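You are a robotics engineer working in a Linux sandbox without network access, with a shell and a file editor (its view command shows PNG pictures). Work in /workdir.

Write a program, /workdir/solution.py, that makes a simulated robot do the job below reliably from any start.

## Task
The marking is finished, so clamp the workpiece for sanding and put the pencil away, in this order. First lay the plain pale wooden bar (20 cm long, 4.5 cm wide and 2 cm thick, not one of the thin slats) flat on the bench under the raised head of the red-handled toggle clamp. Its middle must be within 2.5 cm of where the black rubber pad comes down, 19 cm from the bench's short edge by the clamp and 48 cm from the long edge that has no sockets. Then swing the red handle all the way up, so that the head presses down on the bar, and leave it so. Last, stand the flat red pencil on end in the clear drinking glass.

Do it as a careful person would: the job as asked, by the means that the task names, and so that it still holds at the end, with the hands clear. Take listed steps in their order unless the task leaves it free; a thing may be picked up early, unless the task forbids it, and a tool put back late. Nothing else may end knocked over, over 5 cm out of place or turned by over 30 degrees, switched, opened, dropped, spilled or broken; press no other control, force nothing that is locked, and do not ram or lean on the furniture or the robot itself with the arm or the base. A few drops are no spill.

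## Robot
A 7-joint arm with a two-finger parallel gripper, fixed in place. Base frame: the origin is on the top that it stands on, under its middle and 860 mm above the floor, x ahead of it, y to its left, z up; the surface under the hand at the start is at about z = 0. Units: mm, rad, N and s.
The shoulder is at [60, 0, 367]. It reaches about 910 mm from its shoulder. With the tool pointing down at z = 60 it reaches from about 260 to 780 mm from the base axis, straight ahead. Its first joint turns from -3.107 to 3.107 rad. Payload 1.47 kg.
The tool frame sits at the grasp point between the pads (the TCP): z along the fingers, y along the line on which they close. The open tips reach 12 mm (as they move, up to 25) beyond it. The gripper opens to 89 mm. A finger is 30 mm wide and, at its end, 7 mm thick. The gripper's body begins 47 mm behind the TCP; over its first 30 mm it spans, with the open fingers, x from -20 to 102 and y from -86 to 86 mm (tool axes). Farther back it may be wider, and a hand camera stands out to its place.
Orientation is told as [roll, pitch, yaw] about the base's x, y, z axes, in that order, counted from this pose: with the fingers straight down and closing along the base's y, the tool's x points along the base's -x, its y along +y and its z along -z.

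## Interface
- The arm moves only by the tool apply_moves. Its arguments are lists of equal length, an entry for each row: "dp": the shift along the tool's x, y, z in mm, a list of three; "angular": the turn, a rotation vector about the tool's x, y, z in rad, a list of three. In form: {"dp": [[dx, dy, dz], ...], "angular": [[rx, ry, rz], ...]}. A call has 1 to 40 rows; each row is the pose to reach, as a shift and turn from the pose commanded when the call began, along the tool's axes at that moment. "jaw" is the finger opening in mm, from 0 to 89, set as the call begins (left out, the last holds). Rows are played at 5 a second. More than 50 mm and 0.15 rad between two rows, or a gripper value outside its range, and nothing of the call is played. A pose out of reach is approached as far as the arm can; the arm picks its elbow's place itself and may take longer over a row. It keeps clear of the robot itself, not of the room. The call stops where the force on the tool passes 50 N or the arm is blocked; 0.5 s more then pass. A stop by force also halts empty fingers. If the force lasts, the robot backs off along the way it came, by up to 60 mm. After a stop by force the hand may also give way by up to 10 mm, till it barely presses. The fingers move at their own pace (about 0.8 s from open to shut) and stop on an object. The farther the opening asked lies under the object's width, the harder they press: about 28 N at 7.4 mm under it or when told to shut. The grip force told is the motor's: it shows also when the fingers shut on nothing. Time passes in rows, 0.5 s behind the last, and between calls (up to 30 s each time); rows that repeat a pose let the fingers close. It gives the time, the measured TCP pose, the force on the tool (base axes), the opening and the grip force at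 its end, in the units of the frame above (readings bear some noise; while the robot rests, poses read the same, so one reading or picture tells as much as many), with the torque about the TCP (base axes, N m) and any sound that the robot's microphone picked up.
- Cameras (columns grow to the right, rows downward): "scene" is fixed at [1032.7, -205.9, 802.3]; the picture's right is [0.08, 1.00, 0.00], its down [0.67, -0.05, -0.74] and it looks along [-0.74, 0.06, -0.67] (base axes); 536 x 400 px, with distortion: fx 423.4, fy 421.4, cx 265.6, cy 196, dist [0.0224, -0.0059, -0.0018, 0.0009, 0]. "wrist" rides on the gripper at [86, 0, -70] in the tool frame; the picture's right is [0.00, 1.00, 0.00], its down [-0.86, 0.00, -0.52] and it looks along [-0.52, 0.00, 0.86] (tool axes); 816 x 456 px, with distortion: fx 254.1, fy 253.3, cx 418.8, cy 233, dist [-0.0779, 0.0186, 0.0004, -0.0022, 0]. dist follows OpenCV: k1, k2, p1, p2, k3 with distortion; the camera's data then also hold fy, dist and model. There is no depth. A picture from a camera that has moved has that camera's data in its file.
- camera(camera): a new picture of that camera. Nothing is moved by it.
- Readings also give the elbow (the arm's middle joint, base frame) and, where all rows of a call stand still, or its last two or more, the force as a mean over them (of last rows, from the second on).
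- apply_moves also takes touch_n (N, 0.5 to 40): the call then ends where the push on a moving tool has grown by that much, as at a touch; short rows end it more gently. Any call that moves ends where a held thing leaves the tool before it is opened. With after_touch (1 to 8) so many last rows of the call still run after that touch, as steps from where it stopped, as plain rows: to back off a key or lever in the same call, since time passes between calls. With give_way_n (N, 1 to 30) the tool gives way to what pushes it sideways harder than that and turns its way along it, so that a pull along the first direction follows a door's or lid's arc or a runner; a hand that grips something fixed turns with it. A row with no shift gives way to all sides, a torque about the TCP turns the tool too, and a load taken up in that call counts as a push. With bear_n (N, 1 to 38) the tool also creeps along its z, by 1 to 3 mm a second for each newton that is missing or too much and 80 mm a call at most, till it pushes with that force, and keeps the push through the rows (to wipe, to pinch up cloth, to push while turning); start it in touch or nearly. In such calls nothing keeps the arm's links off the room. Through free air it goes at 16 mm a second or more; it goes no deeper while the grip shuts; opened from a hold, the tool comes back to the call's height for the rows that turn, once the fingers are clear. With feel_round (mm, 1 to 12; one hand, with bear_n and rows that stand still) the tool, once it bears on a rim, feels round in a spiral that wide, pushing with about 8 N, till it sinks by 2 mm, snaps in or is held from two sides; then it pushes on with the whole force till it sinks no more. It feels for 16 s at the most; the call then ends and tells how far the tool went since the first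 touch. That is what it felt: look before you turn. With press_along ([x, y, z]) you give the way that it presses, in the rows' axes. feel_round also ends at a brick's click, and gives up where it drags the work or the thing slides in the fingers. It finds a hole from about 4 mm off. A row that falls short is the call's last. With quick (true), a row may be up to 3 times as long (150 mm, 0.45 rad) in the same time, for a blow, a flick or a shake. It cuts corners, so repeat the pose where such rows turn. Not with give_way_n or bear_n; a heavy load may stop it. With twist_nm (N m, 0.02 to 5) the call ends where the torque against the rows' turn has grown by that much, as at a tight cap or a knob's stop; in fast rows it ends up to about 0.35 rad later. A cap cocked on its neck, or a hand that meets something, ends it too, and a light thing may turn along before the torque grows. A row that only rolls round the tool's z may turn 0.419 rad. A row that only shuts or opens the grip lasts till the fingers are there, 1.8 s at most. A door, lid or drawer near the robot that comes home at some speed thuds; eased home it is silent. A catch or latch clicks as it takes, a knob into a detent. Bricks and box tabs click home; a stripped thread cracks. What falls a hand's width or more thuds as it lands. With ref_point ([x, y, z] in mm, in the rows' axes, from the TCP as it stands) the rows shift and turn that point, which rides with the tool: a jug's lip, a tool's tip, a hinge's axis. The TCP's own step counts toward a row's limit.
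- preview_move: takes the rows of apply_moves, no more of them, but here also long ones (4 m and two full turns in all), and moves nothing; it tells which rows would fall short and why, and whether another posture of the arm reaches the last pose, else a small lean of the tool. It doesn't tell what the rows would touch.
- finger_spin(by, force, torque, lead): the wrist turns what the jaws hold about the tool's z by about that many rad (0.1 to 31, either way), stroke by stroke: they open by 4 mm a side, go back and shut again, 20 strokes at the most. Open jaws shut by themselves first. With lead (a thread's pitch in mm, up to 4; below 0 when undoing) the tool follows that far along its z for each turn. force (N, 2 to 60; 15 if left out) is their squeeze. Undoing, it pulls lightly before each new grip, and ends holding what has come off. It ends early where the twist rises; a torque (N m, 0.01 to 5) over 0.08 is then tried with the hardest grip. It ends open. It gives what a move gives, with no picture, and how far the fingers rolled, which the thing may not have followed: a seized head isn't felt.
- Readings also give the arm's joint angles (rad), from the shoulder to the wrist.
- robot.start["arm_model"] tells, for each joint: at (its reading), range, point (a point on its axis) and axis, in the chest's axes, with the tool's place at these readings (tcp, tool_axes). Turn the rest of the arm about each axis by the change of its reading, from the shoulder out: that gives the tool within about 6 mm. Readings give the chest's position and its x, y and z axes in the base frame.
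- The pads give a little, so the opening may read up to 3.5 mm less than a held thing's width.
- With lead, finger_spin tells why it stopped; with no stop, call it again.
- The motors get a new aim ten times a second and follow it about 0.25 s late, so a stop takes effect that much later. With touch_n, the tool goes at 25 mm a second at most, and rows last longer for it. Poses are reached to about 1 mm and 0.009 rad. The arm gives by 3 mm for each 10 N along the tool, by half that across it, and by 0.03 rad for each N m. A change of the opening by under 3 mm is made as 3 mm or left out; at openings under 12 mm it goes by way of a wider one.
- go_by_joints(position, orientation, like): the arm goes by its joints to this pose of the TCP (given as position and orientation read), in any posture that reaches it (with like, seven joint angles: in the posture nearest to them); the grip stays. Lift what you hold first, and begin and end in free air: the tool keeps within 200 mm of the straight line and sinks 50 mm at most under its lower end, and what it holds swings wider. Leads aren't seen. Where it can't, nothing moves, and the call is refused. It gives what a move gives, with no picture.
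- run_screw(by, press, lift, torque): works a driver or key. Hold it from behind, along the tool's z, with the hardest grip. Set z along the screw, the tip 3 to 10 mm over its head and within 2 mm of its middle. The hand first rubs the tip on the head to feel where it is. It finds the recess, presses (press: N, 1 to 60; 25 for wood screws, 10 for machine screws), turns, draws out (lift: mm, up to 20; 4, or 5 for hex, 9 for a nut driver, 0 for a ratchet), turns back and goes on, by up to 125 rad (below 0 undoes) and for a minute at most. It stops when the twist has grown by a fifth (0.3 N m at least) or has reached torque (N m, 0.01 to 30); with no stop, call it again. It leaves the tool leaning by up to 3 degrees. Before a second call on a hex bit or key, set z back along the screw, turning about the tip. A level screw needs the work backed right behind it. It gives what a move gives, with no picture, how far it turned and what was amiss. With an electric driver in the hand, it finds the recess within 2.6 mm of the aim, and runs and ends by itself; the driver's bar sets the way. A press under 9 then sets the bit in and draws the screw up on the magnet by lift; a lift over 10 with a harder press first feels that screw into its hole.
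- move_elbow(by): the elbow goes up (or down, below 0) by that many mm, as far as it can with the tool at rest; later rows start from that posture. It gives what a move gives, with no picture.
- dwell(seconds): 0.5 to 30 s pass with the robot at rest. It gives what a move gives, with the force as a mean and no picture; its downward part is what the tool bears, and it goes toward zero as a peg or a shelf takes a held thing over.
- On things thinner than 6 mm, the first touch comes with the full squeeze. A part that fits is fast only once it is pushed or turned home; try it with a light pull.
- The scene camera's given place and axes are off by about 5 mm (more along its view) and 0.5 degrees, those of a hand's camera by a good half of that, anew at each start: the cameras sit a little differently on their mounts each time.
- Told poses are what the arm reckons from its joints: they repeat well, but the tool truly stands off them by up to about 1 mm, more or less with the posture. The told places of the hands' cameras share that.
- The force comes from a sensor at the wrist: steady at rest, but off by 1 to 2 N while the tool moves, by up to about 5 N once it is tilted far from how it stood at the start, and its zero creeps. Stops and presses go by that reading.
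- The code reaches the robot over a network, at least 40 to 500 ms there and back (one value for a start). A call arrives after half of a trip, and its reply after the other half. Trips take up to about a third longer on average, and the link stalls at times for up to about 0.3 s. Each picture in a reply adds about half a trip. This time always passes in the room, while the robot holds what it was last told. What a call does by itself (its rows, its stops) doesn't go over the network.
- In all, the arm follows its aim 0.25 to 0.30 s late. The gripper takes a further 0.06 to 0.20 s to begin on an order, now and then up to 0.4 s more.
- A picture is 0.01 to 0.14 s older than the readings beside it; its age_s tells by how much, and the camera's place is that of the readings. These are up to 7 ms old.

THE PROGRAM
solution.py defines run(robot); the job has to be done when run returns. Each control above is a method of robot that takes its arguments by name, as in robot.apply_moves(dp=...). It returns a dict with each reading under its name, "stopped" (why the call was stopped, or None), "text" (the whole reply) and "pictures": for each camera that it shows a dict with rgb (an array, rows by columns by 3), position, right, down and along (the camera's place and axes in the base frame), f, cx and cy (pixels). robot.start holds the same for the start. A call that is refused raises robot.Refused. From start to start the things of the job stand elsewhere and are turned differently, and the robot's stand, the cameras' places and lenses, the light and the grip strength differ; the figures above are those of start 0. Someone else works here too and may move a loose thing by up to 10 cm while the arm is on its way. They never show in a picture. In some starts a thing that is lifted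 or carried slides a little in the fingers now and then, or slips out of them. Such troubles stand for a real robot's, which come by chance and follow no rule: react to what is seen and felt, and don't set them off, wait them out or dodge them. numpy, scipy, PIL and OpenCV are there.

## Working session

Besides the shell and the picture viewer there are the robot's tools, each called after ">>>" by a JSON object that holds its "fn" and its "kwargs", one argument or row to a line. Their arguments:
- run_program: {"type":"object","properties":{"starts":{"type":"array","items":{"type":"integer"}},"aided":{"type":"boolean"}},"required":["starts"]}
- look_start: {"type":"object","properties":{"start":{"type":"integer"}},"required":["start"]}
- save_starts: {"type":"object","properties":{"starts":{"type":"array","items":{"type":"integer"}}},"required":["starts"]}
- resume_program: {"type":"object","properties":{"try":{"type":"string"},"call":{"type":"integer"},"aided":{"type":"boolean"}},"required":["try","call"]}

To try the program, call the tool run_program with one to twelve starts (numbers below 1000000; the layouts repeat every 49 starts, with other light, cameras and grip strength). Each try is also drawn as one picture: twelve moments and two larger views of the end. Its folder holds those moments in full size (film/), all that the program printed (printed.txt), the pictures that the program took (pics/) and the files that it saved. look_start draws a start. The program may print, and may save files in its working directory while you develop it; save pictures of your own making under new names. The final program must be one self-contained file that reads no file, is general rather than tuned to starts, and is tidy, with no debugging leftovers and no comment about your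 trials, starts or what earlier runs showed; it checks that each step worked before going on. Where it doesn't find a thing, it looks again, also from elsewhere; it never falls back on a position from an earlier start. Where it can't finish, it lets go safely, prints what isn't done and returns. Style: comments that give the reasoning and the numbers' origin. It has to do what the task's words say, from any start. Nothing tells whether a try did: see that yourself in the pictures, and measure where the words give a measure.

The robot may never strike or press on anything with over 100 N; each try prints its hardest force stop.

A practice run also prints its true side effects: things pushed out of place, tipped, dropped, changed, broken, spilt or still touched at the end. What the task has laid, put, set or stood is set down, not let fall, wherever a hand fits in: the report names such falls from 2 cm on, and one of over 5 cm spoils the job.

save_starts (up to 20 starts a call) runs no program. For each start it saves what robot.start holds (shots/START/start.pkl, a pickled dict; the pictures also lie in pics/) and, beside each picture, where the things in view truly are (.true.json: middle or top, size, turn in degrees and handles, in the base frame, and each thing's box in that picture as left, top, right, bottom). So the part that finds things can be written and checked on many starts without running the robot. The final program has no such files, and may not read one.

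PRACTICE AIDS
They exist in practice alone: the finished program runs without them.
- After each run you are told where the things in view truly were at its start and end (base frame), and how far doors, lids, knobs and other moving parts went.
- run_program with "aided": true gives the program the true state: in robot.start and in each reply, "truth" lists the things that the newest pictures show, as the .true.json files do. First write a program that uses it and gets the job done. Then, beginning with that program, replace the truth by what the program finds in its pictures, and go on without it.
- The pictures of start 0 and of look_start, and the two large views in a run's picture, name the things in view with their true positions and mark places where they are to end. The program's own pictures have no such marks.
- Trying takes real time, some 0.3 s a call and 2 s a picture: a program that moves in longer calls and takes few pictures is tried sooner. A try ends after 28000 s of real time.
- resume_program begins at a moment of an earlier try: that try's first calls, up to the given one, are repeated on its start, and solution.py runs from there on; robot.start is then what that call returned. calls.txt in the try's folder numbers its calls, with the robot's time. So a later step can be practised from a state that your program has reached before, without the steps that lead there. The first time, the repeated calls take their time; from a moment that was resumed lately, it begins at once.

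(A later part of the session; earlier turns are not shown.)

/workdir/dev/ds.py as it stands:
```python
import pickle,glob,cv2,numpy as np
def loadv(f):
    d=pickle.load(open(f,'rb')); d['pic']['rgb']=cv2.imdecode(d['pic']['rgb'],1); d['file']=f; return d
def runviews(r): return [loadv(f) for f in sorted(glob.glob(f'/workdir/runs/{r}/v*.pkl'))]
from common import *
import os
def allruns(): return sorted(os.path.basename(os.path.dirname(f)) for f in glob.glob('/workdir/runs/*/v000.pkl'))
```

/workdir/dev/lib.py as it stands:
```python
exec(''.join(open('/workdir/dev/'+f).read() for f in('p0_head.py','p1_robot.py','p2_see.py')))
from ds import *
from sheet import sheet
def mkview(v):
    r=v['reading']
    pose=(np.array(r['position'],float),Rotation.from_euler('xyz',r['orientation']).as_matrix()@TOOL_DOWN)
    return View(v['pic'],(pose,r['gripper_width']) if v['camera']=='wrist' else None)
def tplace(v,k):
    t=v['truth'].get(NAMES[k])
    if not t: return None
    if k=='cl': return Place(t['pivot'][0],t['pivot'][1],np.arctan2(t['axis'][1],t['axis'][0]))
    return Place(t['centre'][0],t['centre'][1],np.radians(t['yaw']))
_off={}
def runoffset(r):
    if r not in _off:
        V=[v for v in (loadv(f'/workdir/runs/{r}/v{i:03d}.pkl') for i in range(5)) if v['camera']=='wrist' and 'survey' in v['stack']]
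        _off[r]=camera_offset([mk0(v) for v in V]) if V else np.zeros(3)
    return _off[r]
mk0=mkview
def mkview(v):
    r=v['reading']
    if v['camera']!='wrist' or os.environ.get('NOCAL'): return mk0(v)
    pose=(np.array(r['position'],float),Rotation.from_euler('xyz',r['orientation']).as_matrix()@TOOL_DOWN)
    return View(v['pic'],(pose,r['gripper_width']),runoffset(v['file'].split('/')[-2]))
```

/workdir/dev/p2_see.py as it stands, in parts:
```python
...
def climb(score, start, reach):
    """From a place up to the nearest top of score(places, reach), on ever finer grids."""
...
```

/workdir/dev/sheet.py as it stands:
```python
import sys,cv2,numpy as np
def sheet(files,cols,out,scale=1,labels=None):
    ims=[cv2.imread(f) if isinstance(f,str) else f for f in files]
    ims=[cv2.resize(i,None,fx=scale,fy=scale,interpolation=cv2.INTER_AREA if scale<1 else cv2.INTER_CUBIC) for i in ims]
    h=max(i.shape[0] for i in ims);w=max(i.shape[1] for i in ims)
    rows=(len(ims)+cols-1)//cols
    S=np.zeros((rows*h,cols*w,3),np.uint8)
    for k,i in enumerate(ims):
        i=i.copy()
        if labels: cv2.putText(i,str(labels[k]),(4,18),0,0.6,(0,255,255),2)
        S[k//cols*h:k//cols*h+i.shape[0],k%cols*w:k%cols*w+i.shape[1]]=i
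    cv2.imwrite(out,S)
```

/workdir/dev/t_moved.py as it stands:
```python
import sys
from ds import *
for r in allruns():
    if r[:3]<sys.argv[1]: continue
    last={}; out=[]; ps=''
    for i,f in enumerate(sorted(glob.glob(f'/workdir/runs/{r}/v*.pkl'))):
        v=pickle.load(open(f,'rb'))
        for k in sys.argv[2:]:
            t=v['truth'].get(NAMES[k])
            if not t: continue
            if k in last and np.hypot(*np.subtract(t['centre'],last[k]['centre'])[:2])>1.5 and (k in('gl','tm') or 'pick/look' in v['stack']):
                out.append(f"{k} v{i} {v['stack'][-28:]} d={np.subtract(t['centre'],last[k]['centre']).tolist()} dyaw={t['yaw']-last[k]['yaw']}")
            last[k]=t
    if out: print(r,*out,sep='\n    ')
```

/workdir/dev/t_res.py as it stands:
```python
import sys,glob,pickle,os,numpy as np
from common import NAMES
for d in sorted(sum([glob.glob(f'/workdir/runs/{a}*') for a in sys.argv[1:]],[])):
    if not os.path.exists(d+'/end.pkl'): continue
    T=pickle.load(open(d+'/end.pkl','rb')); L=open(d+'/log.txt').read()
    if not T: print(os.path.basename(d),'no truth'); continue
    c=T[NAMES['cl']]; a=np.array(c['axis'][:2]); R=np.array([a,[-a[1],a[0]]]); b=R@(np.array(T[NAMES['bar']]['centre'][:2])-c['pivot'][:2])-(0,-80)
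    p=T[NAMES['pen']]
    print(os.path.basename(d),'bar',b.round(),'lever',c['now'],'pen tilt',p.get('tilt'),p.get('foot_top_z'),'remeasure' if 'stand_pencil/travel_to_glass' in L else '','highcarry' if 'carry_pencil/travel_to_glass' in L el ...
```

>>> {"fn": "run_program", "kwargs": {
  "starts": [49,51,54,58,59,60,61,62,65,66,69,70],
  "aided": true
}}

```text
start 49: the program ran to its end; ended at 293 s after 148 calls; force stops 0; side effects: none; picture: runs/021_start49/film.png
truly, at the start (base frame, mm): burnt-ended scribe strip middle [291.0, 16.0, 10.0], turned -45.0 degrees; toggle clamp lever middle [313.0, 256.0, 80.0], turned to -0.0 degrees (shut 0.0, open 55.0); carpenter pencil middle [423.0, -320.0, 4.0], turned 45.0 degrees; tumbler middle [528.0, -474.0, 46.0], turned 125.0 degrees; battery charger middle [544.0, 234.0, 24.0], turned -45.0 degrees; short drawer pull middle [387.0, 404.0, 10.0], turned 45.0 degrees; short drawer pull middle [358.0, 433.0, 10.0], turned 45.0 degrees; charger cord middle [646.0, 125.0, 12.0]
truly, at the end (base frame, mm): burnt-ended scribe strip middle [241.0, 183.0, 9.0], turned -45.0 degrees; fitter's bench top top [750.0, -382.0, 0.0], turned -45.0 degrees; toggle clamp lever middle [285.0, 228.0, 83.0], turned to 54.1 degrees (shut 0.0, open 55.0); carpenter pencil middle [528.0, -504.0, 83.0], turned 87.0 degrees; tumbler middle [528.0, -474.0, 46.0], turned 125.0 degrees; screwdriver direction switch middle [612.0, -354.0, 42.0], slid to 8.0 (shut 0.0, open 16.0); screwdriver bit middle [556.0, -315.0, 19.0], turned to 0.0 degrees (shut 0.0, open 360.0); push-start screwdriver middle [647.0, -374.0, 19.0], turned 142.0 degrees; screwdriver cell middle [733.0, -430.0, 19.0], turned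 147.0 degrees; left cleat screw middle [706.0, -269.0, 46.0], slid to 0.0 (shut 0.0, open 17.0); countertop template strip middle [497.0, -167.0, 3.0], turned -45.0 degrees; spare sanding plate middle [782.0, -541.0, 2.0], turned -38.0 degrees; island cleat middle [781.0, -350.0, 19.0], turned -47.0 degrees
truly, parts that move: toggle clamp lever turns from 0 (shut) to 55 (open) degrees: -0 at the start, -0 to 54.2 on the way, 54.1 at the end; outlet test button slides from 0 (shut) to 3 (open) mm: -0 at the start, -0 to -0 on the way, -0 at the end; glue gun switch slides from 0 (shut) to 12 (open) mm: 0 at the start, 0 to 0 on the way, 0 at the end; hot glue gun trigger turns from 0 (shut) to 18 (open) degrees: -0 at the start, -0 to -0 on the way, -0 at the end; outlet reset button slides from 0 (shut) to 3 (open) mm: -0 at the start, -0 to -0 on the way, -0 at the end; screwdriver bit turns from 0 (shut) to 360 (open) degrees: 0 at the start, 0 to 0 on the way, 0 at the end; screwdriver direction switch slides from 0 (shut) to 16 (open) mm: 8 at the start, 8 to 8 on the way, 8 at the end; left cleat screw slides from 0 (shut) to 17 (open) mm: 0 at the start, 0 to 0 on the way, 0 at the end
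lay_bar: stopped in row 6: the held thing left the tool; the commanded pose is now the measured one
lay_bar: the bar isn't where it was
The job is done.
cpu 30

start 51: the program ran to its end; ended at 246 s after 124 calls; force stops 0; side effects: none; picture: runs/021_start51/film.png
truly, at the start (base frame, mm): burnt-ended scribe strip middle [313.0, -370.0, 10.0], turned 180.0 degrees; toggle clamp lever middle [760.0, -403.0, 80.0], turned to -0.0 degrees (shut 0.0, open 55.0); carpenter pencil middle [630.0, 25.0, 4.0], turned -138.0 degrees; tumbler middle [238.0, -104.0, 46.0], turned -57.0 degrees; countertop template strip middle [330.0, -269.0, 3.0], turned 180.0 degrees; screwdriver bit middle [184.0, -170.0, 19.0], turned to 0.0 degrees (shut 0.0, open 360.0)
truly, at the end (base frame, mm): burnt-ended scribe strip middle [757.0, -301.0, 9.0], turned 0.0 degrees; toggle clamp lever middle [760.0, -363.0, 83.0], turned to 54.1 degrees (shut 0.0, open 55.0); carpenter pencil middle [218.0, -127.0, 84.0], turned -130.0 degrees; tumbler middle [238.0, -104.0, 46.0], turned -57.0 degrees; screwdriver bit middle [184.0, -170.0, 19.0], turned to 0.0 degrees (shut 0.0, open 360.0); screwdriver direction switch middle [117.0, -182.0, 42.0], slid to 8.0 (shut 0.0, open 16.0); push-start screwdriver middle [78.0, -193.0, 19.0], turned 7.0 degrees; countertop template strip middle [330.0, -269.0, 3.0], turned 180.0 degrees; left cleat screw middle [110.0, -309.0, 46.0], slid to 0.0 (shut 0.0, open 17.0); screwdriver cell middle [-22.0, -214.0, 19.0], turned 12.0 degrees
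truly, parts that move: toggle clamp lever turns from 0 (shut) to 55 (open) degrees: -0 at the start, -0 to 54.1 on the way, 54.1 at the end; screwdriver bit turns from 0 (shut) to 360 (open) degrees: 0 at the start, 0 to 0 on the way, 0 at the end; glue gun switch slides from 0 (shut) to 12 (open) mm: 0 at the start, 0 to 0 on the way, 0 at the end; hot glue gun trigger turns from 0 (shut) to 18 (open) degrees: -0 at the start, -0 to -0 on the way, -0 at the end; left cleat screw slides from 0 (shut) to 17 (open) mm: 0 at the start, 0 to 0 on the way, 0 at the end; screwdriver direction switch slides from 0 (shut) to 16 (open) mm: 8 at the start, 8 to 8 on the way, 8 at the end; outlet reset button slides from 0 (shut) to 3 (open) mm: -0 at the start, -0 to -0 on the way, -0 at the end; glue gun pack release button slides from 0 (shut) to 3 (open) mm: -0 at the start, -0 to -0 on the way, -0 at the end
lay_bar: the bar isn't where it was
  #87 stand_pencil/measure_glass/look_down_on/begin/travel go_by_joints REFUSED it found no way there; nothing moved
The job is done.
cpu 29

start 54: the program ran to its end; ended at 287 s after 166 calls; force stops 0; side effects: none; picture: runs/021_start54/film.png
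truly, at the start (base frame, mm): burnt-ended scribe strip middle [421.0, 72.0, 10.0], turned -45.0 degrees; fitter's bench top top [785.0, -346.0, 0.0], turned -45.0 degrees; toggle clamp lever middle [348.0, 292.0, 80.0], turned to -0.0 degrees (shut 0.0, open 55.0); carpenter pencil middle [401.0, -293.0, 4.0], turned 120.0 degrees; tumbler middle [534.0, -491.0, 46.0], turned 169.0 degrees; glue gun switch middle [832.0, -10.0, 211.0], slid to 0.0 (shut 0.0, open 12.0); hot glue gun trigger middle [816.0, -59.0, 146.0], turned to -0.0 degrees (shut 0.0, open 18.0); hot glue gun middle [828.0, -33.0, 130.0], turned -25.0 degrees; outlet test button middle [751.0, 177.0, 68.0], slid to -0.0 (shut 0.0, open 3.0); charger cord middle [681.0, 160.0, 12.0]
truly, at the end (base frame, mm): burnt-ended scribe strip middle [277.0, 219.0, 9.0], turned -45.0 degrees; fitter's bench top top [785.0, -346.0, 0.0], turned -45.0 degrees; toggle clamp lever middle [320.0, 264.0, 83.0], turned to 54.1 degrees (shut 0.0, open 55.0); carpenter pencil middle [526.0, -521.0, 84.0], turned -101.0 degrees; tumbler middle [534.0, -491.0, 46.0], turned 169.0 degrees; screwdriver direction switch middle [647.0, -319.0, 42.0], slid to 8.0 (shut 0.0, open 16.0); screwdriver bit middle [591.0, -280.0, 19.0], turned to 0.0 degrees (shut 0.0, open 360.0); push-start screwdriver middle [682.0, -339.0, 19.0], turned 142.0 degrees; countertop template strip middle [516.0, -225.0, 3.0], turned -45.0 degrees; screwdriver cell middle [768.0, -394.0, 19.0], turned 147.0 degrees
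truly, parts that move: toggle clamp lever turns from 0 (shut) to 55 (open) degrees: -0 at the start, -0 to 54.2 on the way, 54.1 at the end; glue gun switch slides from 0 (shut) to 12 (open) mm: 0 at the start, 0 to 0 on the way, 0 at the end; hot glue gun trigger turns from 0 (shut) to 18 (open) degrees: -0 at the start, -0 to -0 on the way, -0 at the end; outlet test button slides from 0 (shut) to 3 (open) mm: -0 at the start, -0 to -0 on the way, -0 at the end; screwdriver bit turns from 0 (shut) to 360 (open) degrees: 0 at the start, 0 to 0 on the way, 0 at the end; screwdriver direction switch slides from 0 (shut) to 16 (open) mm: 8 at the start, 8 to 8 on the way, 8 at the end; left cleat screw slides from 0 (shut) to 17 (open) mm: 0 at the start, 0 to 0 on the way, 0 at the end; outlet reset button slides from 0 (shut) to 3 (open) mm: -0 at the start, -0 to -0 on the way, -0 at the end
lay_bar: the bar isn't where it was
lay_bar: stopped in row 4: the held thing left the tool; the commanded pose is now the measured one
lay_bar: stopped in row 1: the held thing left the tool; the commanded pose is now the measured one
The job is done.
cpu 41

start 58: the program ran to its end; ended at 244 s after 135 calls; force stops 0; side effects: none; picture: runs/021_start58/film.png
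truly, at the start (base frame, mm): burnt-ended scribe strip middle [346.0, 96.0, 10.0], turned 135.0 degrees; fitter's bench top top [-255.0, 382.0, 0.0], turned 135.0 degrees; toggle clamp lever middle [182.0, -256.0, 80.0], turned to -0.0 degrees (shut 0.0, open 55.0); carpenter pencil middle [402.0, 207.0, 4.0], turned -115.0 degrees; tumbler middle [180.0, 453.0, 46.0], turned 153.0 degrees
truly, at the end (base frame, mm): burnt-ended scribe strip middle [255.0, -184.0, 9.0], turned 135.0 degrees; fitter's bench top top [-255.0, 382.0, 0.0], turned 135.0 degrees; toggle clamp lever middle [210.0, -228.0, 83.0], turned to 54.1 degrees (shut 0.0, open 55.0); carpenter pencil middle [167.0, 480.0, 83.0], turned -63.0 degrees; tumbler middle [180.0, 453.0, 46.0], turned 153.0 degrees; screwdriver bit middle [-61.0, 315.0, 19.0], turned to 0.0 degrees (shut 0.0, open 360.0); countertop template strip middle [79.0, 197.0, 3.0], turned 135.0 degrees; screwdriver direction switch middle [-117.0, 354.0, 42.0], slid to 8.0 (shut 0.0, open 16.0); push-start screwdriver middle [-152.0, 375.0, 19.0], turned -38.0 degrees
truly, parts that move: toggle clamp lever turns from 0 (shut) to 55 (open) degrees: -0 at the start, -0 to 54.1 on the way, 54.1 at the end; screwdriver bit turns from 0 (shut) to 360 (open) degrees: 0 at the start, 0 to 0 on the way, 0 at the end; screwdriver direction switch slides from 0 (shut) to 16 (open) mm: 8 at the start, 8 to 8 on the way, 8 at the end; left cleat screw slides from 0 (shut) to 17 (open) mm: 0 at the start, 0 to 0 on the way, 0 at the end
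stand_pencil: the fingers didn't close on the pencil as planned
The job is done.
cpu 28

start 59: the program ran to its end; ended at 199 s after 103 calls; force stops 0; side effects: none; picture: runs/021_start59/film.png
truly, at the start (base frame, mm): burnt-ended scribe strip middle [348.0, -10.0, 10.0], turned -45.0 degrees; fitter's bench top top [750.0, -382.0, 0.0], turned -45.0 degrees; toggle clamp lever middle [313.0, 256.0, 80.0], turned to -0.0 degrees (shut 0.0, open 55.0); carpenter pencil middle [245.0, -245.0, 4.0], turned 153.0 degrees; tumbler middle [532.0, -420.0, 46.0], turned -8.0 degrees; short drawer pull middle [387.0, 404.0, 10.0], turned 45.0 degrees; short drawer pull middle [358.0, 433.0, 10.0], turned 45.0 degrees; pull tray middle [353.0, 439.0, 20.0], turned 45.0 degrees; battery charger middle [544.0, 234.0, 24.0], turned -45.0 degrees; short drawer pull middle [331.0, 462.0, 10.0], turned 45.0 degrees
truly, at the end (base frame, mm): burnt-ended scribe strip middle [241.0, 182.0, 9.0], turned -45.0 degrees; fitter's bench top top [750.0, -382.0, 0.0], turned -45.0 degrees; toggle clamp lever middle [285.0, 228.0, 83.0], turned to 54.1 degrees (shut 0.0, open 55.0); carpenter pencil middle [563.0, -419.0, 84.0], turned -174.0 degrees; tumbler middle [532.0, -420.0, 46.0], turned -8.0 degrees; screwdriver direction switch middle [612.0, -354.0, 42.0], slid to 8.0 (shut 0.0, open 16.0); screwdriver bit middle [556.0, -315.0, 19.0], turned to 0.0 degrees (shut 0.0, open 360.0); push-start screwdriver middle [647.0, -374.0, 19.0], turned 142.0 degrees; left cleat screw middle [706.0, -269.0, 46.0], slid to 0.0 (shut 0.0, open 17.0); screwdriver cell middle [733.0, -430.0, 19.0], turned 147.0 degrees; middle cleat screw middle [781.0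, -350.0, 46.0], slid to 0.0 (shut 0.0, open 17.0); island cleat middle [781.0, -350.0, 19.0], turned -47.0 degrees; countertop template strip middle [576.0, -88.0, 3.0], turned -45.0 degrees; hot glue gun trigger middle [781.0, -94.0, 146.0], turned to -0.0 degrees (shut 0.0, open 18.0); sander pack release button middle [886.0, -274.0, 128.0], slid to -0.0 (shut 0.0, open 3.0); glue gun switch middle [797.0, -45.0, 211.0], slid to 0.0 (shut 0.0, open 12.0)
truly, parts that move: toggle clamp lever turns from 0 (shut) to 55 (open) degrees: -0 at the start, -0 to 54.2 on the way, 54.1 at the end; outlet test button slides from 0 (shut) to 3 (open) mm: -0 at the start, -0 to -0 on the way, -0 at the end; glue gun switch slides from 0 (shut) to 12 (open) mm: 0 at the start, 0 to 0 on the way, 0 at the end; outlet reset button slides from 0 (shut) to 3 (open) mm: -0 at the start, -0 to -0 on the way, -0 at the end; hot glue gun trigger turns from 0 (shut) to 18 (open) degrees: -0 at the start, -0 to -0 on the way, -0 at the end; screwdriver bit turns from 0 (shut) to 360 (open) degrees: 0 at the start, 0 to 0 on the way, 0 at the end; screwdriver direction switch slides from 0 (shut) to 16 (open) mm: 8 at the start, 8 to 8 on the way, 8 at the end; left cleat screw slides from 0 (shut) to 17 (open) mm: 0 at the start, 0 to 0 on the way, 0 at the end
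The job is done.
cpu 24

start 60: the program ran to its end; ended at 178 s after 97 calls; force stops 0; side effects: none; picture: runs/021_start60/film.png
truly, at the start (base frame, mm): burnt-ended scribe strip middle [375.0, -92.0, 10.0], turned 180.0 degrees; toggle clamp lever middle [560.0, -403.0, 80.0], turned to -0.0 degrees (shut 0.0, open 55.0); carpenter pencil middle [667.0, -51.0, 4.0], turned -114.0 degrees; tumbler middle [452.0, 50.0, 46.0], turned -104.0 degrees; countertop template strip middle [301.0, -155.0, 3.0], turned 180.0 degrees; hot glue gun middle [-9.0, -512.0, 130.0], turned -160.0 degrees; charger cord middle [231.0, -545.0, 12.0]; outlet test button middle [194.0, -607.0, 68.0], slid to -0.0 (shut 0.0, open 3.0); battery charger middle [380.0, -550.0, 24.0], turned 180.0 degrees; outlet reset button middle [166.0, -607.0, 68.0], slid to -0.0 (shut 0.0, open 3.0); charger plug middle [180.0, -584.0, 38.0], turned 180.0 degrees; screwdriver bit middle [-16.0, -170.0, 19.0], turned to 0.0 degrees (shut 0.0, open 360.0)
truly, at the end (base frame, mm): burnt-ended scribe strip middle [561.0, -301.0, 9.0], turned -180.0 degrees; toggle clamp lever middle [560.0, -363.0, 83.0], turned to 54.1 degrees (shut 0.0, open 55.0); carpenter pencil middle [430.0, 72.0, 84.0], turned 138.0 degrees; tumbler middle [452.0, 50.0, 46.0], turned -104.0 degrees; countertop template strip middle [301.0, -155.0, 3.0], turned 180.0 degrees
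truly, parts that move: toggle clamp lever turns from 0 (shut) to 55 (open) degrees: -0 at the start, -0 to 54.1 on the way, 54.1 at the end; outlet test button slides from 0 (shut) to 3 (open) mm: -0 at the start, -0 to -0 on the way, -0 at the end; outlet reset button slides from 0 (shut) to 3 (open) mm: -0 at the start, -0 to -0 on the way, -0 at the end; screwdriver bit turns from 0 (shut) to 360 (open) degrees: 0 at the start, 0 to 0 on the way, 0 at the end; glue gun switch slides from 0 (shut) to 12 (open) mm: 0 at the start, 0 to 0 on the way, 0 at the end; hot glue gun trigger turns from 0 (shut) to 18 (open) degrees: -0 at the start, -0 to -0 on the way, -0 at the end
The job is done.
cpu 25

start 61: the program ran to its end; ended at 294 s after 147 calls; force stops 0; side effects: none; picture: runs/021_start61/film.png
truly, at the start (base frame, mm): burnt-ended scribe strip middle [441.0, -214.0, 10.0], turned -45.0 degrees; fitter's bench top top [750.0, -382.0, 0.0], turned -45.0 degrees; toggle clamp lever middle [313.0, 256.0, 80.0], turned to -0.0 degrees (shut 0.0, open 55.0); carpenter pencil middle [366.0, -234.0, 4.0], turned 128.0 degrees; tumbler middle [265.0, -329.0, 46.0], turned 133.0 degrees; countertop template strip middle [523.0, -141.0, 3.0], turned -45.0 degrees; glue gun switch middle [797.0, -45.0, 211.0], slid to 0.0 (shut 0.0, open 12.0); hot glue gun trigger middle [781.0, -94.0, 146.0], turned to -0.0 degrees (shut 0.0, open 18.0); screwdriver bit middle [556.0, -315.0, 19.0], turned to 0.0 degrees (shut 0.0, open 360.0); screwdriver direction switch middle [612.0, -354.0, 42.0], slid to 8.0 (shut 0.0, open 16.0); hot glue gun middle [793.0, -68.0, 130.0], turned -25.0 degrees
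truly, at the end (base frame, mm): burnt-ended scribe strip middle [243.0, 184.0, 9.0], turned 135.0 degrees; fitter's bench top top [750.0, -382.0, 0.0], turned -45.0 degrees; toggle clamp lever middle [285.0, 228.0, 83.0], turned to 54.1 degrees (shut 0.0, open 55.0); carpenter pencil middle [235.0, -337.0, 84.0], turned -162.0 degrees; tumbler middle [265.0, -329.0, 46.0], turned 133.0 degrees; screwdriver bit middle [556.0, -315.0, 19.0], turned to 0.0 degrees (shut 0.0, open 360.0)
truly, parts that move: toggle clamp lever turns from 0 (shut) to 55 (open) degrees: -0 at the start, -0 to 54.2 on the way, 54.1 at the end; glue gun switch slides from 0 (shut) to 12 (open) mm: 0 at the start, 0 to 0 on the way, 0 at the end; hot glue gun trigger turns from 0 (shut) to 18 (open) degrees: -0 at the start, -0 to -0 on the way, -0 at the end; screwdriver bit turns from 0 (shut) to 360 (open) degrees: 0 at the start, 0 to 0 on the way, 0 at the end; screwdriver direction switch slides from 0 (shut) to 16 (open) mm: 8 at the start, 8 to 8 on the way, 8 at the end; left cleat screw slides from 0 (shut) to 17 (open) mm: 0 at the start, 0 to 0 on the way, 0 at the end; outlet test button slides from 0 (shut) to 3 (open) mm: -0 at the start, -0 to -0 on the way, -0 at the end; outlet reset button slides from 0 (shut) to 3 (open) mm: -0 at the start, -0 to -0 on the way, -0 at the end
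stand_pencil: the pencil didn't find the glass's floor
The job is done.
cpu 32

start 62: the program ran to its end; ended at 214 s after 121 calls; force stops 0; side effects: none; picture: runs/021_start62/film.png
truly, at the start (base frame, mm): burnt-ended scribe strip middle [310.0, -377.0, 10.0], turned 135.0 degrees; toggle clamp lever middle [182.0, -751.0, 80.0], turned to -0.0 degrees (shut 0.0, open 55.0); carpenter pencil middle [505.0, -342.0, 4.0], turned -132.0 degrees; tumbler middle [351.0, -150.0, 46.0], turned -110.0 degrees; countertop template strip middle [135.0, -354.0, 3.0], turned 135.0 degrees
truly, at the end (base frame, mm): burnt-ended scribe strip middle [254.0, -677.0, 9.0], turned 135.0 degrees; toggle clamp lever middle [210.0, -723.0, 83.0], turned to 54.1 degrees (shut 0.0, open 55.0); carpenter pencil middle [351.0, -119.0, 84.0], turned 86.0 degrees; tumbler middle [351.0, -150.0, 46.0], turned -110.0 degrees
truly, parts that move: toggle clamp lever turns from 0 (shut) to 55 (open) degrees: -0 at the start, -0 to 54.2 on the way, 54.1 at the end; outlet test button slides from 0 (shut) to 3 (open) mm: -0 at the start, -0 to -0 on the way, -0 at the end; screwdriver bit turns from 0 (shut) to 360 (open) degrees: 0 at the start, 0 to 0 on the way, 0 at the end; screwdriver direction switch slides from 0 (shut) to 16 (open) mm: 8 at the start, 8 to 8 on the way, 8 at the end
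lay_bar: stopped in row 4: the held thing left the tool; the commanded pose is now the measured one
The job is done.
cpu 30

start 65: the program ran to its end; ended at 175 s after 98 calls; force stops 0; side effects: none; picture: runs/021_start65/film.png
truly, at the start (base frame, mm): burnt-ended scribe strip middle [580.0, -159.0, 10.0], turned 180.0 degrees; fitter's bench top top [-100.0, -260.0, 0.0], turned 180.0 degrees; toggle clamp lever middle [660.0, -403.0, 80.0], turned to -0.0 degrees (shut 0.0, open 55.0); carpenter pencil middle [254.0, 57.0, 4.0], turned 8.0 degrees; tumbler middle [351.0, -68.0, 46.0], turned -68.0 degrees; countertop template strip middle [230.0, -244.0, 3.0], turned 180.0 degrees; glue gun switch middle [104.0, -531.0, 211.0], slid to 0.0 (shut 0.0, open 12.0); hot glue gun trigger middle [81.0, -486.0, 146.0], turned to -0.0 degrees (shut 0.0, open 18.0); hot glue gun middle [91.0, -512.0, 130.0], turned -160.0 degrees; screwdriver bit middle [84.0, -170.0, 19.0], turned to 0.0 degrees (shut 0.0, open 360.0); screwdriver direction switch middle [17.0, -182.0, 42.0], slid to 8.0 (shut 0.0, open 16.0); push-start screwdriver middle [-22.0, -193.0, 19.0], turned 7.0 degrees; battery pack middle [90.0, -510.0, 25.0], turned -160.0 degrees; charger cord middle [331.0, -545.0, 12.0]; outlet reset button middle [266.0, -607.0, 68.0], slid to -0.0 (shut 0.0, open 3.0); outlet test button middle [294.0, -607.0, 68.0], slid to -0.0 (shut 0.0, open 3.0)
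truly, at the end (base frame, mm): burnt-ended scribe strip middle [660.0, -299.0, 9.0], turned -180.0 degrees; fitter's bench top top [-100.0, -260.0, 0.0], turned 180.0 degrees; toggle clamp lever middle [660.0, -363.0, 83.0], turned to 54.1 degrees (shut 0.0, open 55.0); carpenter pencil middle [324.0, -52.0, 84.0], turned 151.0 degrees; tumbler middle [351.0, -68.0, 46.0], turned -68.0 degrees; countertop template strip middle [230.0, -244.0, 3.0], turned 180.0 degrees; screwdriver bit middle [84.0, -170.0, 19.0], turned to 0.0 degrees (shut 0.0, open 360.0)
truly, parts that move: toggle clamp lever turns from 0 (shut) to 55 (open) degrees: -0 at the start, -0 to 54.1 on the way, 54.1 at the end; glue gun switch slides from 0 (shut) to 12 (open) mm: 0 at the start, 0 to 0 on the way, 0 at the end; hot glue gun trigger turns from 0 (shut) to 18 (open) degrees: -0 at the start, -0 to -0 on the way, -0 at the end; screwdriver bit turns from 0 (shut) to 360 (open) degrees: 0 at the start, 0 to 0 on the way, 0 at the end; screwdriver direction switch slides from 0 (shut) to 16 (open) mm: 8 at the start, 8 to 8 on the way, 8 at the end; outlet reset button slides from 0 (shut) to 3 (open) mm: -0 at the start, -0 to -0 on the way, -0 at the end; outlet test button slides from 0 (shut) to 3 (open) mm: -0 at the start, -0 to -0 on the way, -0 at the end; left cleat screw slides from 0 (shut) to 17 (open) mm: 0 at the start, 0 to 0 on the way, 0 at the end
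The job is done.
cpu 26

start 66: the program ran to its end; ended at 256 s after 138 calls; force stops 0; side effects: none; picture: runs/021_start66/film.png
truly, at the start (base frame, mm): burnt-ended scribe strip middle [513.0, 402.0, 10.0], turned -135.0 degrees; toggle clamp lever middle [822.0, 182.0, 80.0], turned to -0.0 degrees (shut 0.0, open 55.0); carpenter pencil middle [413.0, 229.0, 4.0], turned -2.0 degrees; tumbler middle [256.0, 334.0, 46.0], turned 163.0 degrees; countertop template strip middle [378.0, 18.0, 3.0], turned -135.0 degrees; screwdriver bit middle [250.0, -61.0, 19.0], turned to 0.0 degrees (shut 0.0, open 360.0); hot glue gun trigger middle [471.0, -286.0, 146.0], turned to -0.0 degrees (shut 0.0, open 18.0); glue gun switch middle [520.0, -302.0, 211.0], slid to 0.0 (shut 0.0, open 12.0)
truly, at the end (base frame, mm): burnt-ended scribe strip middle [747.0, 254.0, 9.0], turned -135.0 degrees; fitter's bench top top [184.0, -255.0, 0.0], turned -135.0 degrees; toggle clamp lever middle [794.0, 211.0, 83.0], turned to 54.1 degrees (shut 0.0, open 55.0); carpenter pencil middle [225.0, 335.0, 84.0], turned 175.0 degrees; tumbler middle [256.0, 334.0, 46.0], turned 163.0 degrees
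truly, parts that move: toggle clamp lever turns from 0 (shut) to 55 (open) degrees: -0 at the start, -0 to 54.1 on the way, 54.1 at the end; screwdriver bit turns from 0 (shut) to 360 (open) degrees: 0 at the start, 0 to 0 on the way, 0 at the end; hot glue gun trigger turns from 0 (shut) to 18 (open) degrees: -0 at the start, -0 to -0 on the way, -0 at the end; glue gun switch slides from 0 (shut) to 12 (open) mm: 0 at the start, 0 to 0 on the way, 0 at the end; screwdriver direction switch slides from 0 (shut) to 16 (open) mm: 8 at the start, 8 to 8 on the way, 8 at the end; sander pack release button slides from 0 (shut) to 3 (open) mm: -0 at the start, -0 to -0 on the way, -0 at the end; glue gun pack release button slides from 0 (shut) to 3 (open) mm: -0 at the start, -0 to -0 on the way, -0 at the end; outlet reset button slides from 0 (shut) to 3 (open) mm: -0 at the start, -0 to -0 on the way, -0 at the end
lay_bar: the bar isn't where it was
stand_pencil: stopped in row 5: the held thing left the tool; the commanded pose is now the measured one
The job is done.
cpu 40

start 69: the program ran to its end; ended at 176 s after 103 calls; force stops 0; side effects: none; picture: runs/021_start69/film.png
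truly, at the start (base frame, mm): burnt-ended scribe strip middle [246.0, 38.0, 10.0], turned -45.0 degrees; toggle clamp lever middle [313.0, 256.0, 80.0], turned to -0.0 degrees (shut 0.0, open 55.0); carpenter pencil middle [354.0, -356.0, 4.0], turned 25.0 degrees; tumbler middle [490.0, -443.0, 46.0], turned -30.0 degrees; battery charger middle [544.0, 234.0, 24.0], turned -45.0 degrees; short drawer pull middle [387.0, 404.0, 10.0], turned 45.0 degrees; short drawer pull middle [358.0, 433.0, 10.0], turned 45.0 degrees; pull tray middle [353.0, 439.0, 20.0], turned 45.0 degrees; short drawer pull middle [331.0, 462.0, 10.0], turned 45.0 degrees; charger cord middle [646.0, 125.0, 12.0]; outlet test button middle [716.0, 142.0, 68.0], slid to -0.0 (shut 0.0, open 3.0)
truly, at the end (base frame, mm): burnt-ended scribe strip middle [243.0, 183.0, 9.0], turned -45.0 degrees; fitter's bench top top [750.0, -382.0, 0.0], turned -45.0 degrees; toggle clamp lever middle [285.0, 228.0, 83.0], turned to 54.1 degrees (shut 0.0, open 55.0); carpenter pencil middle [517.0, -457.0, 84.0], turned -26.0 degrees; tumbler middle [490.0, -443.0, 46.0], turned -30.0 degrees; screwdriver direction switch middle [612.0, -354.0, 42.0], slid to 8.0 (shut 0.0, open 16.0); screwdriver bit middle [556.0, -315.0, 19.0], turned to 0.0 degrees (shut 0.0, open 360.0); push-start screwdriver middle [647.0, -374.0, 19.0], turned 142.0 degrees; left cleat screw middle [706.0, -269.0, 46.0], slid to 0.0 (shut 0.0, open 17.0); screwdriver cell middle [733.0, -430.0, 19.0], turned 147.0 degrees; countertop template strip middle [528.0, -136.0, 3.0], turned -45.0 degrees; middle cleat screw middle [781.0, -350.0, 46.0], slid to 0.0 (shut 0.0, open 17.0); island cleat middle [781.0, -350.0, 19.0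], turned -47.0 degrees
truly, parts that move: toggle clamp lever turns from 0 (shut) to 55 (open) degrees: -0 at the start, -0 to 54.2 on the way, 54.1 at the end; outlet test button slides from 0 (shut) to 3 (open) mm: -0 at the start, -0 to -0 on the way, -0 at the end; glue gun switch slides from 0 (shut) to 12 (open) mm: 0 at the start, 0 to 0 on the way, 0 at the end; hot glue gun trigger turns from 0 (shut) to 18 (open) degrees: -0 at the start, -0 to -0 on the way, -0 at the end; outlet reset button slides from 0 (shut) to 3 (open) mm: -0 at the start, -0 to -0 on the way, -0 at the end; screwdriver bit turns from 0 (shut) to 360 (open) degrees: 0 at the start, 0 to 0 on the way, 0 at the end; screwdriver direction switch slides from 0 (shut) to 16 (open) mm: 8 at the start, 8 to 8 on the way, 8 at the end; left cleat screw slides from 0 (shut) to 17 (open) mm: 0 at the start, 0 to 0 on the way, 0 at the end
The job is done.
cpu 23

start 70: the program ran to its end; ended at 222 s after 112 calls; force stops 0; side effects: none; picture: runs/021_start70/film.png
truly, at the start (base frame, mm): burnt-ended scribe strip middle [420.0, 54.0, 10.0], turned -135.0 degrees; fitter's bench top top [113.0, -325.0, 0.0], turned -135.0 degrees; toggle clamp lever middle [751.0, 111.0, 80.0], turned to -0.0 degrees (shut 0.0, open 55.0); carpenter pencil middle [487.0, 337.0, 4.0], turned -167.0 degrees; tumbler middle [303.0, 206.0, 46.0], turned -137.0 degrees; countertop template strip middle [401.0, 111.0, 3.0], turned -135.0 degrees
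truly, at the end (base frame, mm): burnt-ended scribe strip middle [680.0, 184.0, 9.0], turned -135.0 degrees; fitter's bench top top [113.0, -325.0, 0.0], turned -135.0 degrees; toggle clamp lever middle [723.0, 140.0, 83.0], turned to 54.0 degrees (shut 0.0, open 55.0); carpenter pencil middle [272.0, 206.0, 84.0], turned -179.0 degrees; tumbler middle [303.0, 206.0, 46.0], turned -137.0 degrees; countertop template strip middle [401.0, 111.0, 3.0], turned -135.0 degrees
truly, parts that move: toggle clamp lever turns from 0 (shut) to 55 (open) degrees: -0 at the start, -0 to 54 on the way, 54 at the end; glue gun switch slides from 0 (shut) to 12 (open) mm: 0 at the start, 0 to 0 on the way, 0 at the end; hot glue gun trigger turns from 0 (shut) to 18 (open) degrees: -0 at the start, -0 to -0 on the way, -0 at the end; outlet reset button slides from 0 (shut) to 3 (open) mm: -0 at the start, -0 to -0 on the way, -0 at the end; outlet test button slides from 0 (shut) to 3 (open) mm: -0 at the start, -0 to -0 on the way, -0 at the end; left cleat screw slides from 0 (shut) to 17 (open) mm: 0 at the start, 0 to 0 on the way, 0 at the end; glue gun pack release button slides from 0 (shut) to 3 (open) mm: -0 at the start, -0 to -0 on the way, -0 at the end; screwdriver bit turns from 0 (shut) to 360 (open) degrees: 0 at the start, 0 to 0 on the way, 0 at the end
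lay_bar: the bar isn't where it was
The job is done.
cpu 34
```

```bash
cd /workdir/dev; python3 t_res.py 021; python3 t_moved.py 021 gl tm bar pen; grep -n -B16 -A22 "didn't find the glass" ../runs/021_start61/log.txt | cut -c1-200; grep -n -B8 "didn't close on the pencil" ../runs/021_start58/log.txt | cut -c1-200
```

```text
021_start49 bar [ 1. -1.] lever 54.1 pen tilt 76 [12.0, 155.0]   surveys 5 preview 0
021_start51 bar [3. 1.] lever 54.1 pen tilt 78 [12.0, 155.0]   surveys 5 preview 0
021_start54 bar [1. 0.] lever 54.1 pen tilt 81 [12.0, 156.0]   surveys 5 preview 0
021_start58 bar [-1. -0.] lever 54.1 pen tilt 77 [12.0, 155.0]   surveys 5 preview 0
021_start59 bar [ 2. -2.] lever 54.1 pen tilt 78 [12.0, 156.0]   surveys 5 preview 0
021_start60 bar [-1.  1.] lever 54.1 pen tilt 81 [12.0, 156.0]   surveys 5 preview 0
021_start61 bar [2. 1.] lever 54.1 pen tilt 80 [12.0, 156.0]   surveys 5 preview 0
021_start62 bar [ 1. -1.] lever 54.1 pen tilt 80 [12.0, 156.0]   surveys 5 preview 0
021_start65 bar [ 0. -1.] lever 54.1 pen tilt 82 [12.0, 157.0]   surveys 5 preview 0
021_start66 bar [ 2. -2.] lever 54.1 pen tilt 79 [12.0, 156.0]   surveys 5 preview 0
021_start69 bar [3. 0.] lever 54.1 pen tilt 78 [12.0, 156.0]   surveys 5 preview 0
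021_start70 bar [-1.  0.] lever 54.0 pen tilt 83 [12.0, 157.0]   surveys 5 preview 0
021_start49
    bar v15 lay_bar/pick/look d=[-14.0, -68.0, 0.0] dyaw=-1.0
021_start51
    bar v10 lay_bar/pick/look d=[25.0, -61.0, 0.0] dyaw=-4.0
021_start54
    bar v10 lay_bar/pick/look d=[41.0, 10.0, 0.0] dyaw=1.0
021_start58
    pen v19 pencil/take_pencil/pick/look d=[-71.0, -24.0, 0.0] dyaw=2.0
021_start61
    pen v19 pencil/take_pencil/pick/look d=[45.0, -56.0, 0.0] dyaw=2.0
021_start66
    bar v10 lay_bar/pick/look d=[65.0, 33.0, 0.0] dyaw=0.0
021_start70
    bar v10 lay_bar/pick/look d=[-25.0, -45.0, 0.0] dyaw=0.0
78-  #82 stand_pencil/take_pencil/pick apply t=157.2 p=[398.9, -274.5, 57.0] F=[0.0, 1.5, -0.5] w=33.6 q=[-1.2, 0.9, 0.5, 1.7, -0.3, 1.3, -2.8]  
79-  #83 stand_pencil/take_pencil/pick/feel_down apply t=161.1 p=[398.4, -274.4, 28.4] F=[-0.2, 1.9, 0.0] w=33.6 q=[-1.1, 1.0, 0.5, 1.7, -0.3, 1.2, -2.8]  stopped in row 16: the force on the tool chan
80-  #84 stand_pencil/take_pencil/pick apply t=161.9 p=[398.4, -274.4, 29.3] F=[-0.1, 1.8, -0.9] w=33.6 q=[-1.1, 0.9, 0.5, 1.7, -0.3, 1.2, -2.8]  
81-  #85 stand_pencil/take_pencil/pick/set_jaw apply t=163.2 p=[398.4, -274.4, 29.3] F=[-0.2, 1.6, -0.6] w=14.0 q=[-1.1, 0.9, 0.5, 1.7, -0.3, 1.2, -2.8]  
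82-  #86 stand_pencil/take_pencil/pick/look PIC v019 wrist
83-  #88 stand_pencil/carry_pencil apply t=167.9 p=[398.8, -274.3, 50.1] F=[0.2, 1.5, -0.8] w=14.0 q=[-1.2, 0.9, 0.5, 1.7, -0.3, 1.3, -2.8]  
84-  #89 stand_pencil/carry_pencil apply t=175.3 p=[309.1, -252.0, 239.1] F=[0.0, -1.6, -0.1] w=14.0 q=[-0.8, -0.1, 0.5, 2.6, -0.9, 1.1, -0.7]  
85-  #90 stand_pencil/look PIC v020 wrist
86-  #91 stand_pencil/lower_pencil apply t=178.2 p=[269.6, -321.6, 254.3] F=[0.1, -1.7, 0.1] w=14.0 q=[-0.9, -0.2, 0.3, 2.6, -1.1, 1.0, -0.9]  
87-  #92 stand_pencil/lower_pencil/look PIC v021 wrist
88-  #93 stand_pencil/lower_pencil apply t=179.4 p=[270.2, -323.3, 254.6] F=[0.0, -1.5, 0.1] w=14.0 q=[-0.9, -0.2, 0.3, 2.6, -1.1, 1.0, -0.9]  
89-  #94 stand_pencil/lower_pencil/feel_down apply t=188.1 p=[270.4, -322.8, 174.9] F=[0.1, -1.7, -0.1] w=14.0 q=[-0.9, 0.1, 0.3, 2.6, -1.3, 0.9, -0.6]  
90-  #95 stand_pencil/lower_pencil/feel_down apply t=190.1 p=[269.6, -323.4, 161.4] F=[-0.1, -2.0, 0.0] w=14.0 q=[-0.9, 0.1, 0.3, 2.6, -1.3, 0.9, -0.5]  
91-  #96 stand_pencil/lower_pencil apply t=192.0 p=[263.8, -332.4, 161.5] F=[-0.3, -1.4, -0.2] w=14.0 q=[-1.0, 0.1, 0.4, 2.6, -1.4, 0.9, -0.5]  
92-  #97 stand_pencil/lower_pencil/feel_down apply t=197.0 p=[263.8, -332.1, 120.1] F=[0.2, -1.7, 0.0] w=14.0 q=[-1.0, 0.3, 0.3, 2.5, -1.5, 1.0, -0.4]  
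93-  #98 stand_pencil/lower_pencil apply t=202.3 p=[264.1, -332.4, 254.3] F=[0.1, -1.8, -0.2] w=14.0 q=[-1.0, -0.2, 0.3, 2.6, -1.1, 1.0, -0.9]  
94:stand_pencil: the pencil didn't find the glass's floor
95-  #99 recover/put_pencil_back/begin/travel go_by t=204.0 p=[310.3, -355.9, 252.2] F=[-0.5, -1.0, -0.3] w=14.0 q=[-0.9, 0.1, 0.3, 2.3, -0.8, 1.1, -1.5]  
96-  #100 recover/put_pencil_back/begin/travel go_by t=205.5 p=[358.1, -357.9, 232.2] F=[-0.4, -0.2, -0.8] w=14.0 q=[-1.1, 0.4, 0.4, 1.9, -0.6, 1.3, -2.2]  
97-  #101 recover/put_pencil_back/begin/travel go_by t=207.1 p=[398.6, -273.8, 139.5] F=[0.1, 1.6, -1.5] w=14.0 q=[-1.2, 0.7, 0.6, 1.7, -0.2, 1.4, -2.8]  
98-  #103 recover/put_pencil_back apply t=210.2 p=[397.4, -275.3, 79.2] F=[0.0, 1.6, -1.0] w=14.0 q=[-1.2, 0.8, 0.5, 1.7, -0.3, 1.3, -2.8]  
99-  #104 recover/put_pencil_back/put_down/feel_down apply t=216.3 p=[398.5, -275.5, 29.2] F=[-0.2, 1.5, -0.4] w=14.0 q=[-1.1, 0.9, 0.5, 1.7, -0.3, 1.2, -2.8]  stopped in row 27: the force on the tool
100-  #105 recover/put_pencil_back/put_down/set_jaw apply t=217.6 p=[397.8, -274.9, 29.4] F=[0.1, 1.5, -0.8] w=34.0 q=[-1.1, 0.9, 0.5, 1.7, -0.3, 1.2, -2.8]  
101-  #107 recover/back_off apply t=220.0 p=[397.7, -275.4, 139.2] F=[0.0, 1.7, -0.9] w=34.0 q=[-1.2, 0.7, 0.5, 1.7, -0.2, 1.4, -2.8]  
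102-  #108 stand_pencil/measure_glass/locate/see_close/look_down_on/begin/travel go_by t=222.1 p=[233.0, -384.6, 241.0] F=[0.1, 0.8, 0.4] w=34.0 q=[-1.2, 0.1, 0.0, 2.2, 0.2, 1.1, -2.4]  
103-  #109 stand_pencil/measure_glass/locate/see_close/look_down_on/look PIC v022 wrist
104-  #110 stand_pencil/measure_glass/look_down_on/begin/travel go_by t=225.2 p=[263.3, -358.4, 236.5] F=[-0.2, 0.1, 0.0] w=34.0 q=[-1.1, 0.0, 0.0, 2.3, 0.0, 1.0, -1.1]  
105-  #111 stand_pencil/measure_glass/look_down_on/begin/travel go_by t=227.5 p=[299.1, -331.0, 236.7] F=[-0.3, -0.1, 0.0] w=34.0 q=[-1.0, -0.0, 0.1, 2.4, -0.2, 0.9, 0.3]  
106-  #112 stand_pencil/measure_glass/look_down_on/begin/travel go_by t=229.9 p=[340.2, -296.8, 239.9] F=[-0.4, -0.4, 0.3] w=34.0 q=[-0.8, -0.1, 0.0, 2.5, -0.4, 0.8, 1.6]  
107-  #113 stand_pencil/measure_glass/look_down_on/look PIC v023 wrist
108-  #114 stand_pencil/take_pencil/locate/see_close/look_down_on/begin/travel go_by t=232.6 p=[400.0, -179.6, 240.3] F=[-0.2, -0.9, 0.0] w=34.0 q=[-0.4, -0.1, 0.1, 2.5, -0.3, 0.9, 1.9]  
109-  #115 stand_pencil/take_pencil/locate/see_close/look_down_on/look PIC v024 wrist
110-  #116 stand_pencil/take_pencil/locate/see_close/look_down_on/begin/travel go_by t=235.2 p=[444.6, -232.0, 240.1] F=[-0.5, -0.7, 0.0] w=34.0 q=[-0.5, 0.1, 0.0, 2.2, -0.3, 0.9, 1.9]  
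111-  #117 stand_pencil/take_pencil/locate/see_close/look_down_on/look PIC v025 wrist
112-  #118 stand_pencil/take_pencil/pick/begin/travel go_by t=239.9 p=[469.4, -195.2, 152.6] F=[0.2, -0.2, 0.9] w=34.0 q=[-0.4, 0.2, -0.0, 2.5, 0.0, 0.2, 1.0]  
113-  #119 stand_pencil/take_pencil/pick/begin/travel go_by t=241.8 p=[380.3, -251.2, 138.9] F=[1.0, -1.8, 1.4] w=34.0 q=[-0.4, 0.3, -0.1, 2.9, 0.4, -0.6, 0.0]  
114-  #121 stand_pencil/take_pencil/pick/set_jaw apply t=242.8 p=[380.7, -251.2, 138.8] F=[1.1, -1.5, 1.3] w=34.0 q=[-0.4, 0.3, -0.1, 2.9, 0.4, -0.6, 0.0]  
115-  #122 stand_pencil/take_pencil/pick apply t=243.6 p=[381.4, -251.8, 138.8] F=[0.8, -1.5, 1.2] w=34.0 q=[-0.3, 0.3, -0.1, 2.8, 0.4, -0.6, 0.0]  
116-  #123 stand_pencil/take_pencil/pick/look PIC v026 wrist
78-  #82 stand_pencil/take_pencil/pick apply t=148.0 p=[426.0, 252.6, 73.5] F=[0.0, -0.2, 0.0] w=33.6 q=[1.0, 0.8, -0.4, 1.7, 0.0, 1.2, 2.7]  
79-  #83 stand_pencil/take_pencil/pick/look PIC v018 wrist
80-  #84 stand_pencil/take_pencil/pick apply t=149.6 p=[424.8, 253.4, 57.2] F=[0.0, -0.2, -0.3] w=33.6 q=[1.0, 0.8, -0.3, 1.7, 0.0, 1.2, 2.7]  
81-  #85 stand_pencil/take_pencil/pick/feel_down apply t=153.5 p=[424.8, 253.0, 29.0] F=[-0.1, -0.2, 0.6] w=33.6 q=[1.0, 0.9, -0.3, 1.7, 0.0, 1.1, 2.7]  stopped in row 16: the force on the tool change
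82-  #86 stand_pencil/take_pencil/pick apply t=154.4 p=[424.8, 253.1, 30.1] F=[-0.1, -0.3, 0.0] w=33.6 q=[1.0, 0.9, -0.3, 1.7, 0.0, 1.1, 2.7]  
83-  #87 stand_pencil/take_pencil/pick/set_jaw apply t=155.7 p=[424.8, 253.1, 30.0] F=[0.0, -0.4, -0.1] w=0.0 q=[1.0, 0.9, -0.3, 1.7, 0.0, 1.1, 2.7]  
84-  #88 stand_pencil/take_pencil/pick/look PIC v019 wrist
85-  #89 stand_pencil/take_pencil/pick/set_jaw apply t=157.5 p=[424.8, 253.1, 30.0] F=[0.0, -0.4, -0.1] w=33.9 q=[1.0, 0.9, -0.3, 1.7, 0.0, 1.1, 2.7]  
86:stand_pencil: the fingers didn't close on the pencil as planned
```

```bash
cd /workdir/dev; OMP_NUM_THREADS=1 python3 t_draw.py 021_start61 pencil 18 19 ; python3 - <<'EOF'
from lib import *
ims=[]
for r,i in (('021_start61',18),('021_start61',19),('021_start61',20),('021_start60',18),):
    v=loadv(f'/workdir/runs/{r}/v{i:03d}.pkl'); print(v['stack']); ims.append(v['pic']['rgb'][...,::-1])
cv2.imwrite('a.png',np.vstack([np.hstack(ims[:2]),np.hstack(ims[2:])]))
a=loadv('/workdir/runs/021_start61/v018.pkl'); b=loadv('/workdir/runs/021_start61/v019.pkl')
p=tplace(a,'pen'); view=mkview(b); sc=functools.partial(pencil_score,view)
print(climb(sc,climb(sc,p,4.0)[1],2.0),p,tplace(b,'pen'))
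EOF
```

```text
18 stand_pencil/take_pencil/pick/look at truth 1.0 [ 0.4 -0.7] | [(1.0, [1.0, -1.0], 1), (0.99, [1.0, -1.0], -1), (0.99, [1.0, -1.0], 2)]
19 stand_pencil/take_pencil/pick/look at truth 0.45 [ 1.2 -1.4] | [(0.46, [0.0, -4.0], 1), (0.44, [5.0, 20.0], -18), (0.43, [6.0, -26.0], 22)]
stand_pencil/take_pencil/pick/look
stand_pencil/take_pencil/pick/look
stand_pencil/look
stand_pencil/take_pencil/pick/look
(0.19415819644927979, Place(x=np.float64(365.85), y=np.float64(-230.70000000000002), yaw=np.float64(2.1020214425527417))) Place(x=366.0, y=-234.0, yaw=np.float64(2.234021442552742)) Place(x=411.0, y=-290.0, yaw=np.float64(2.2689280275926285))
```

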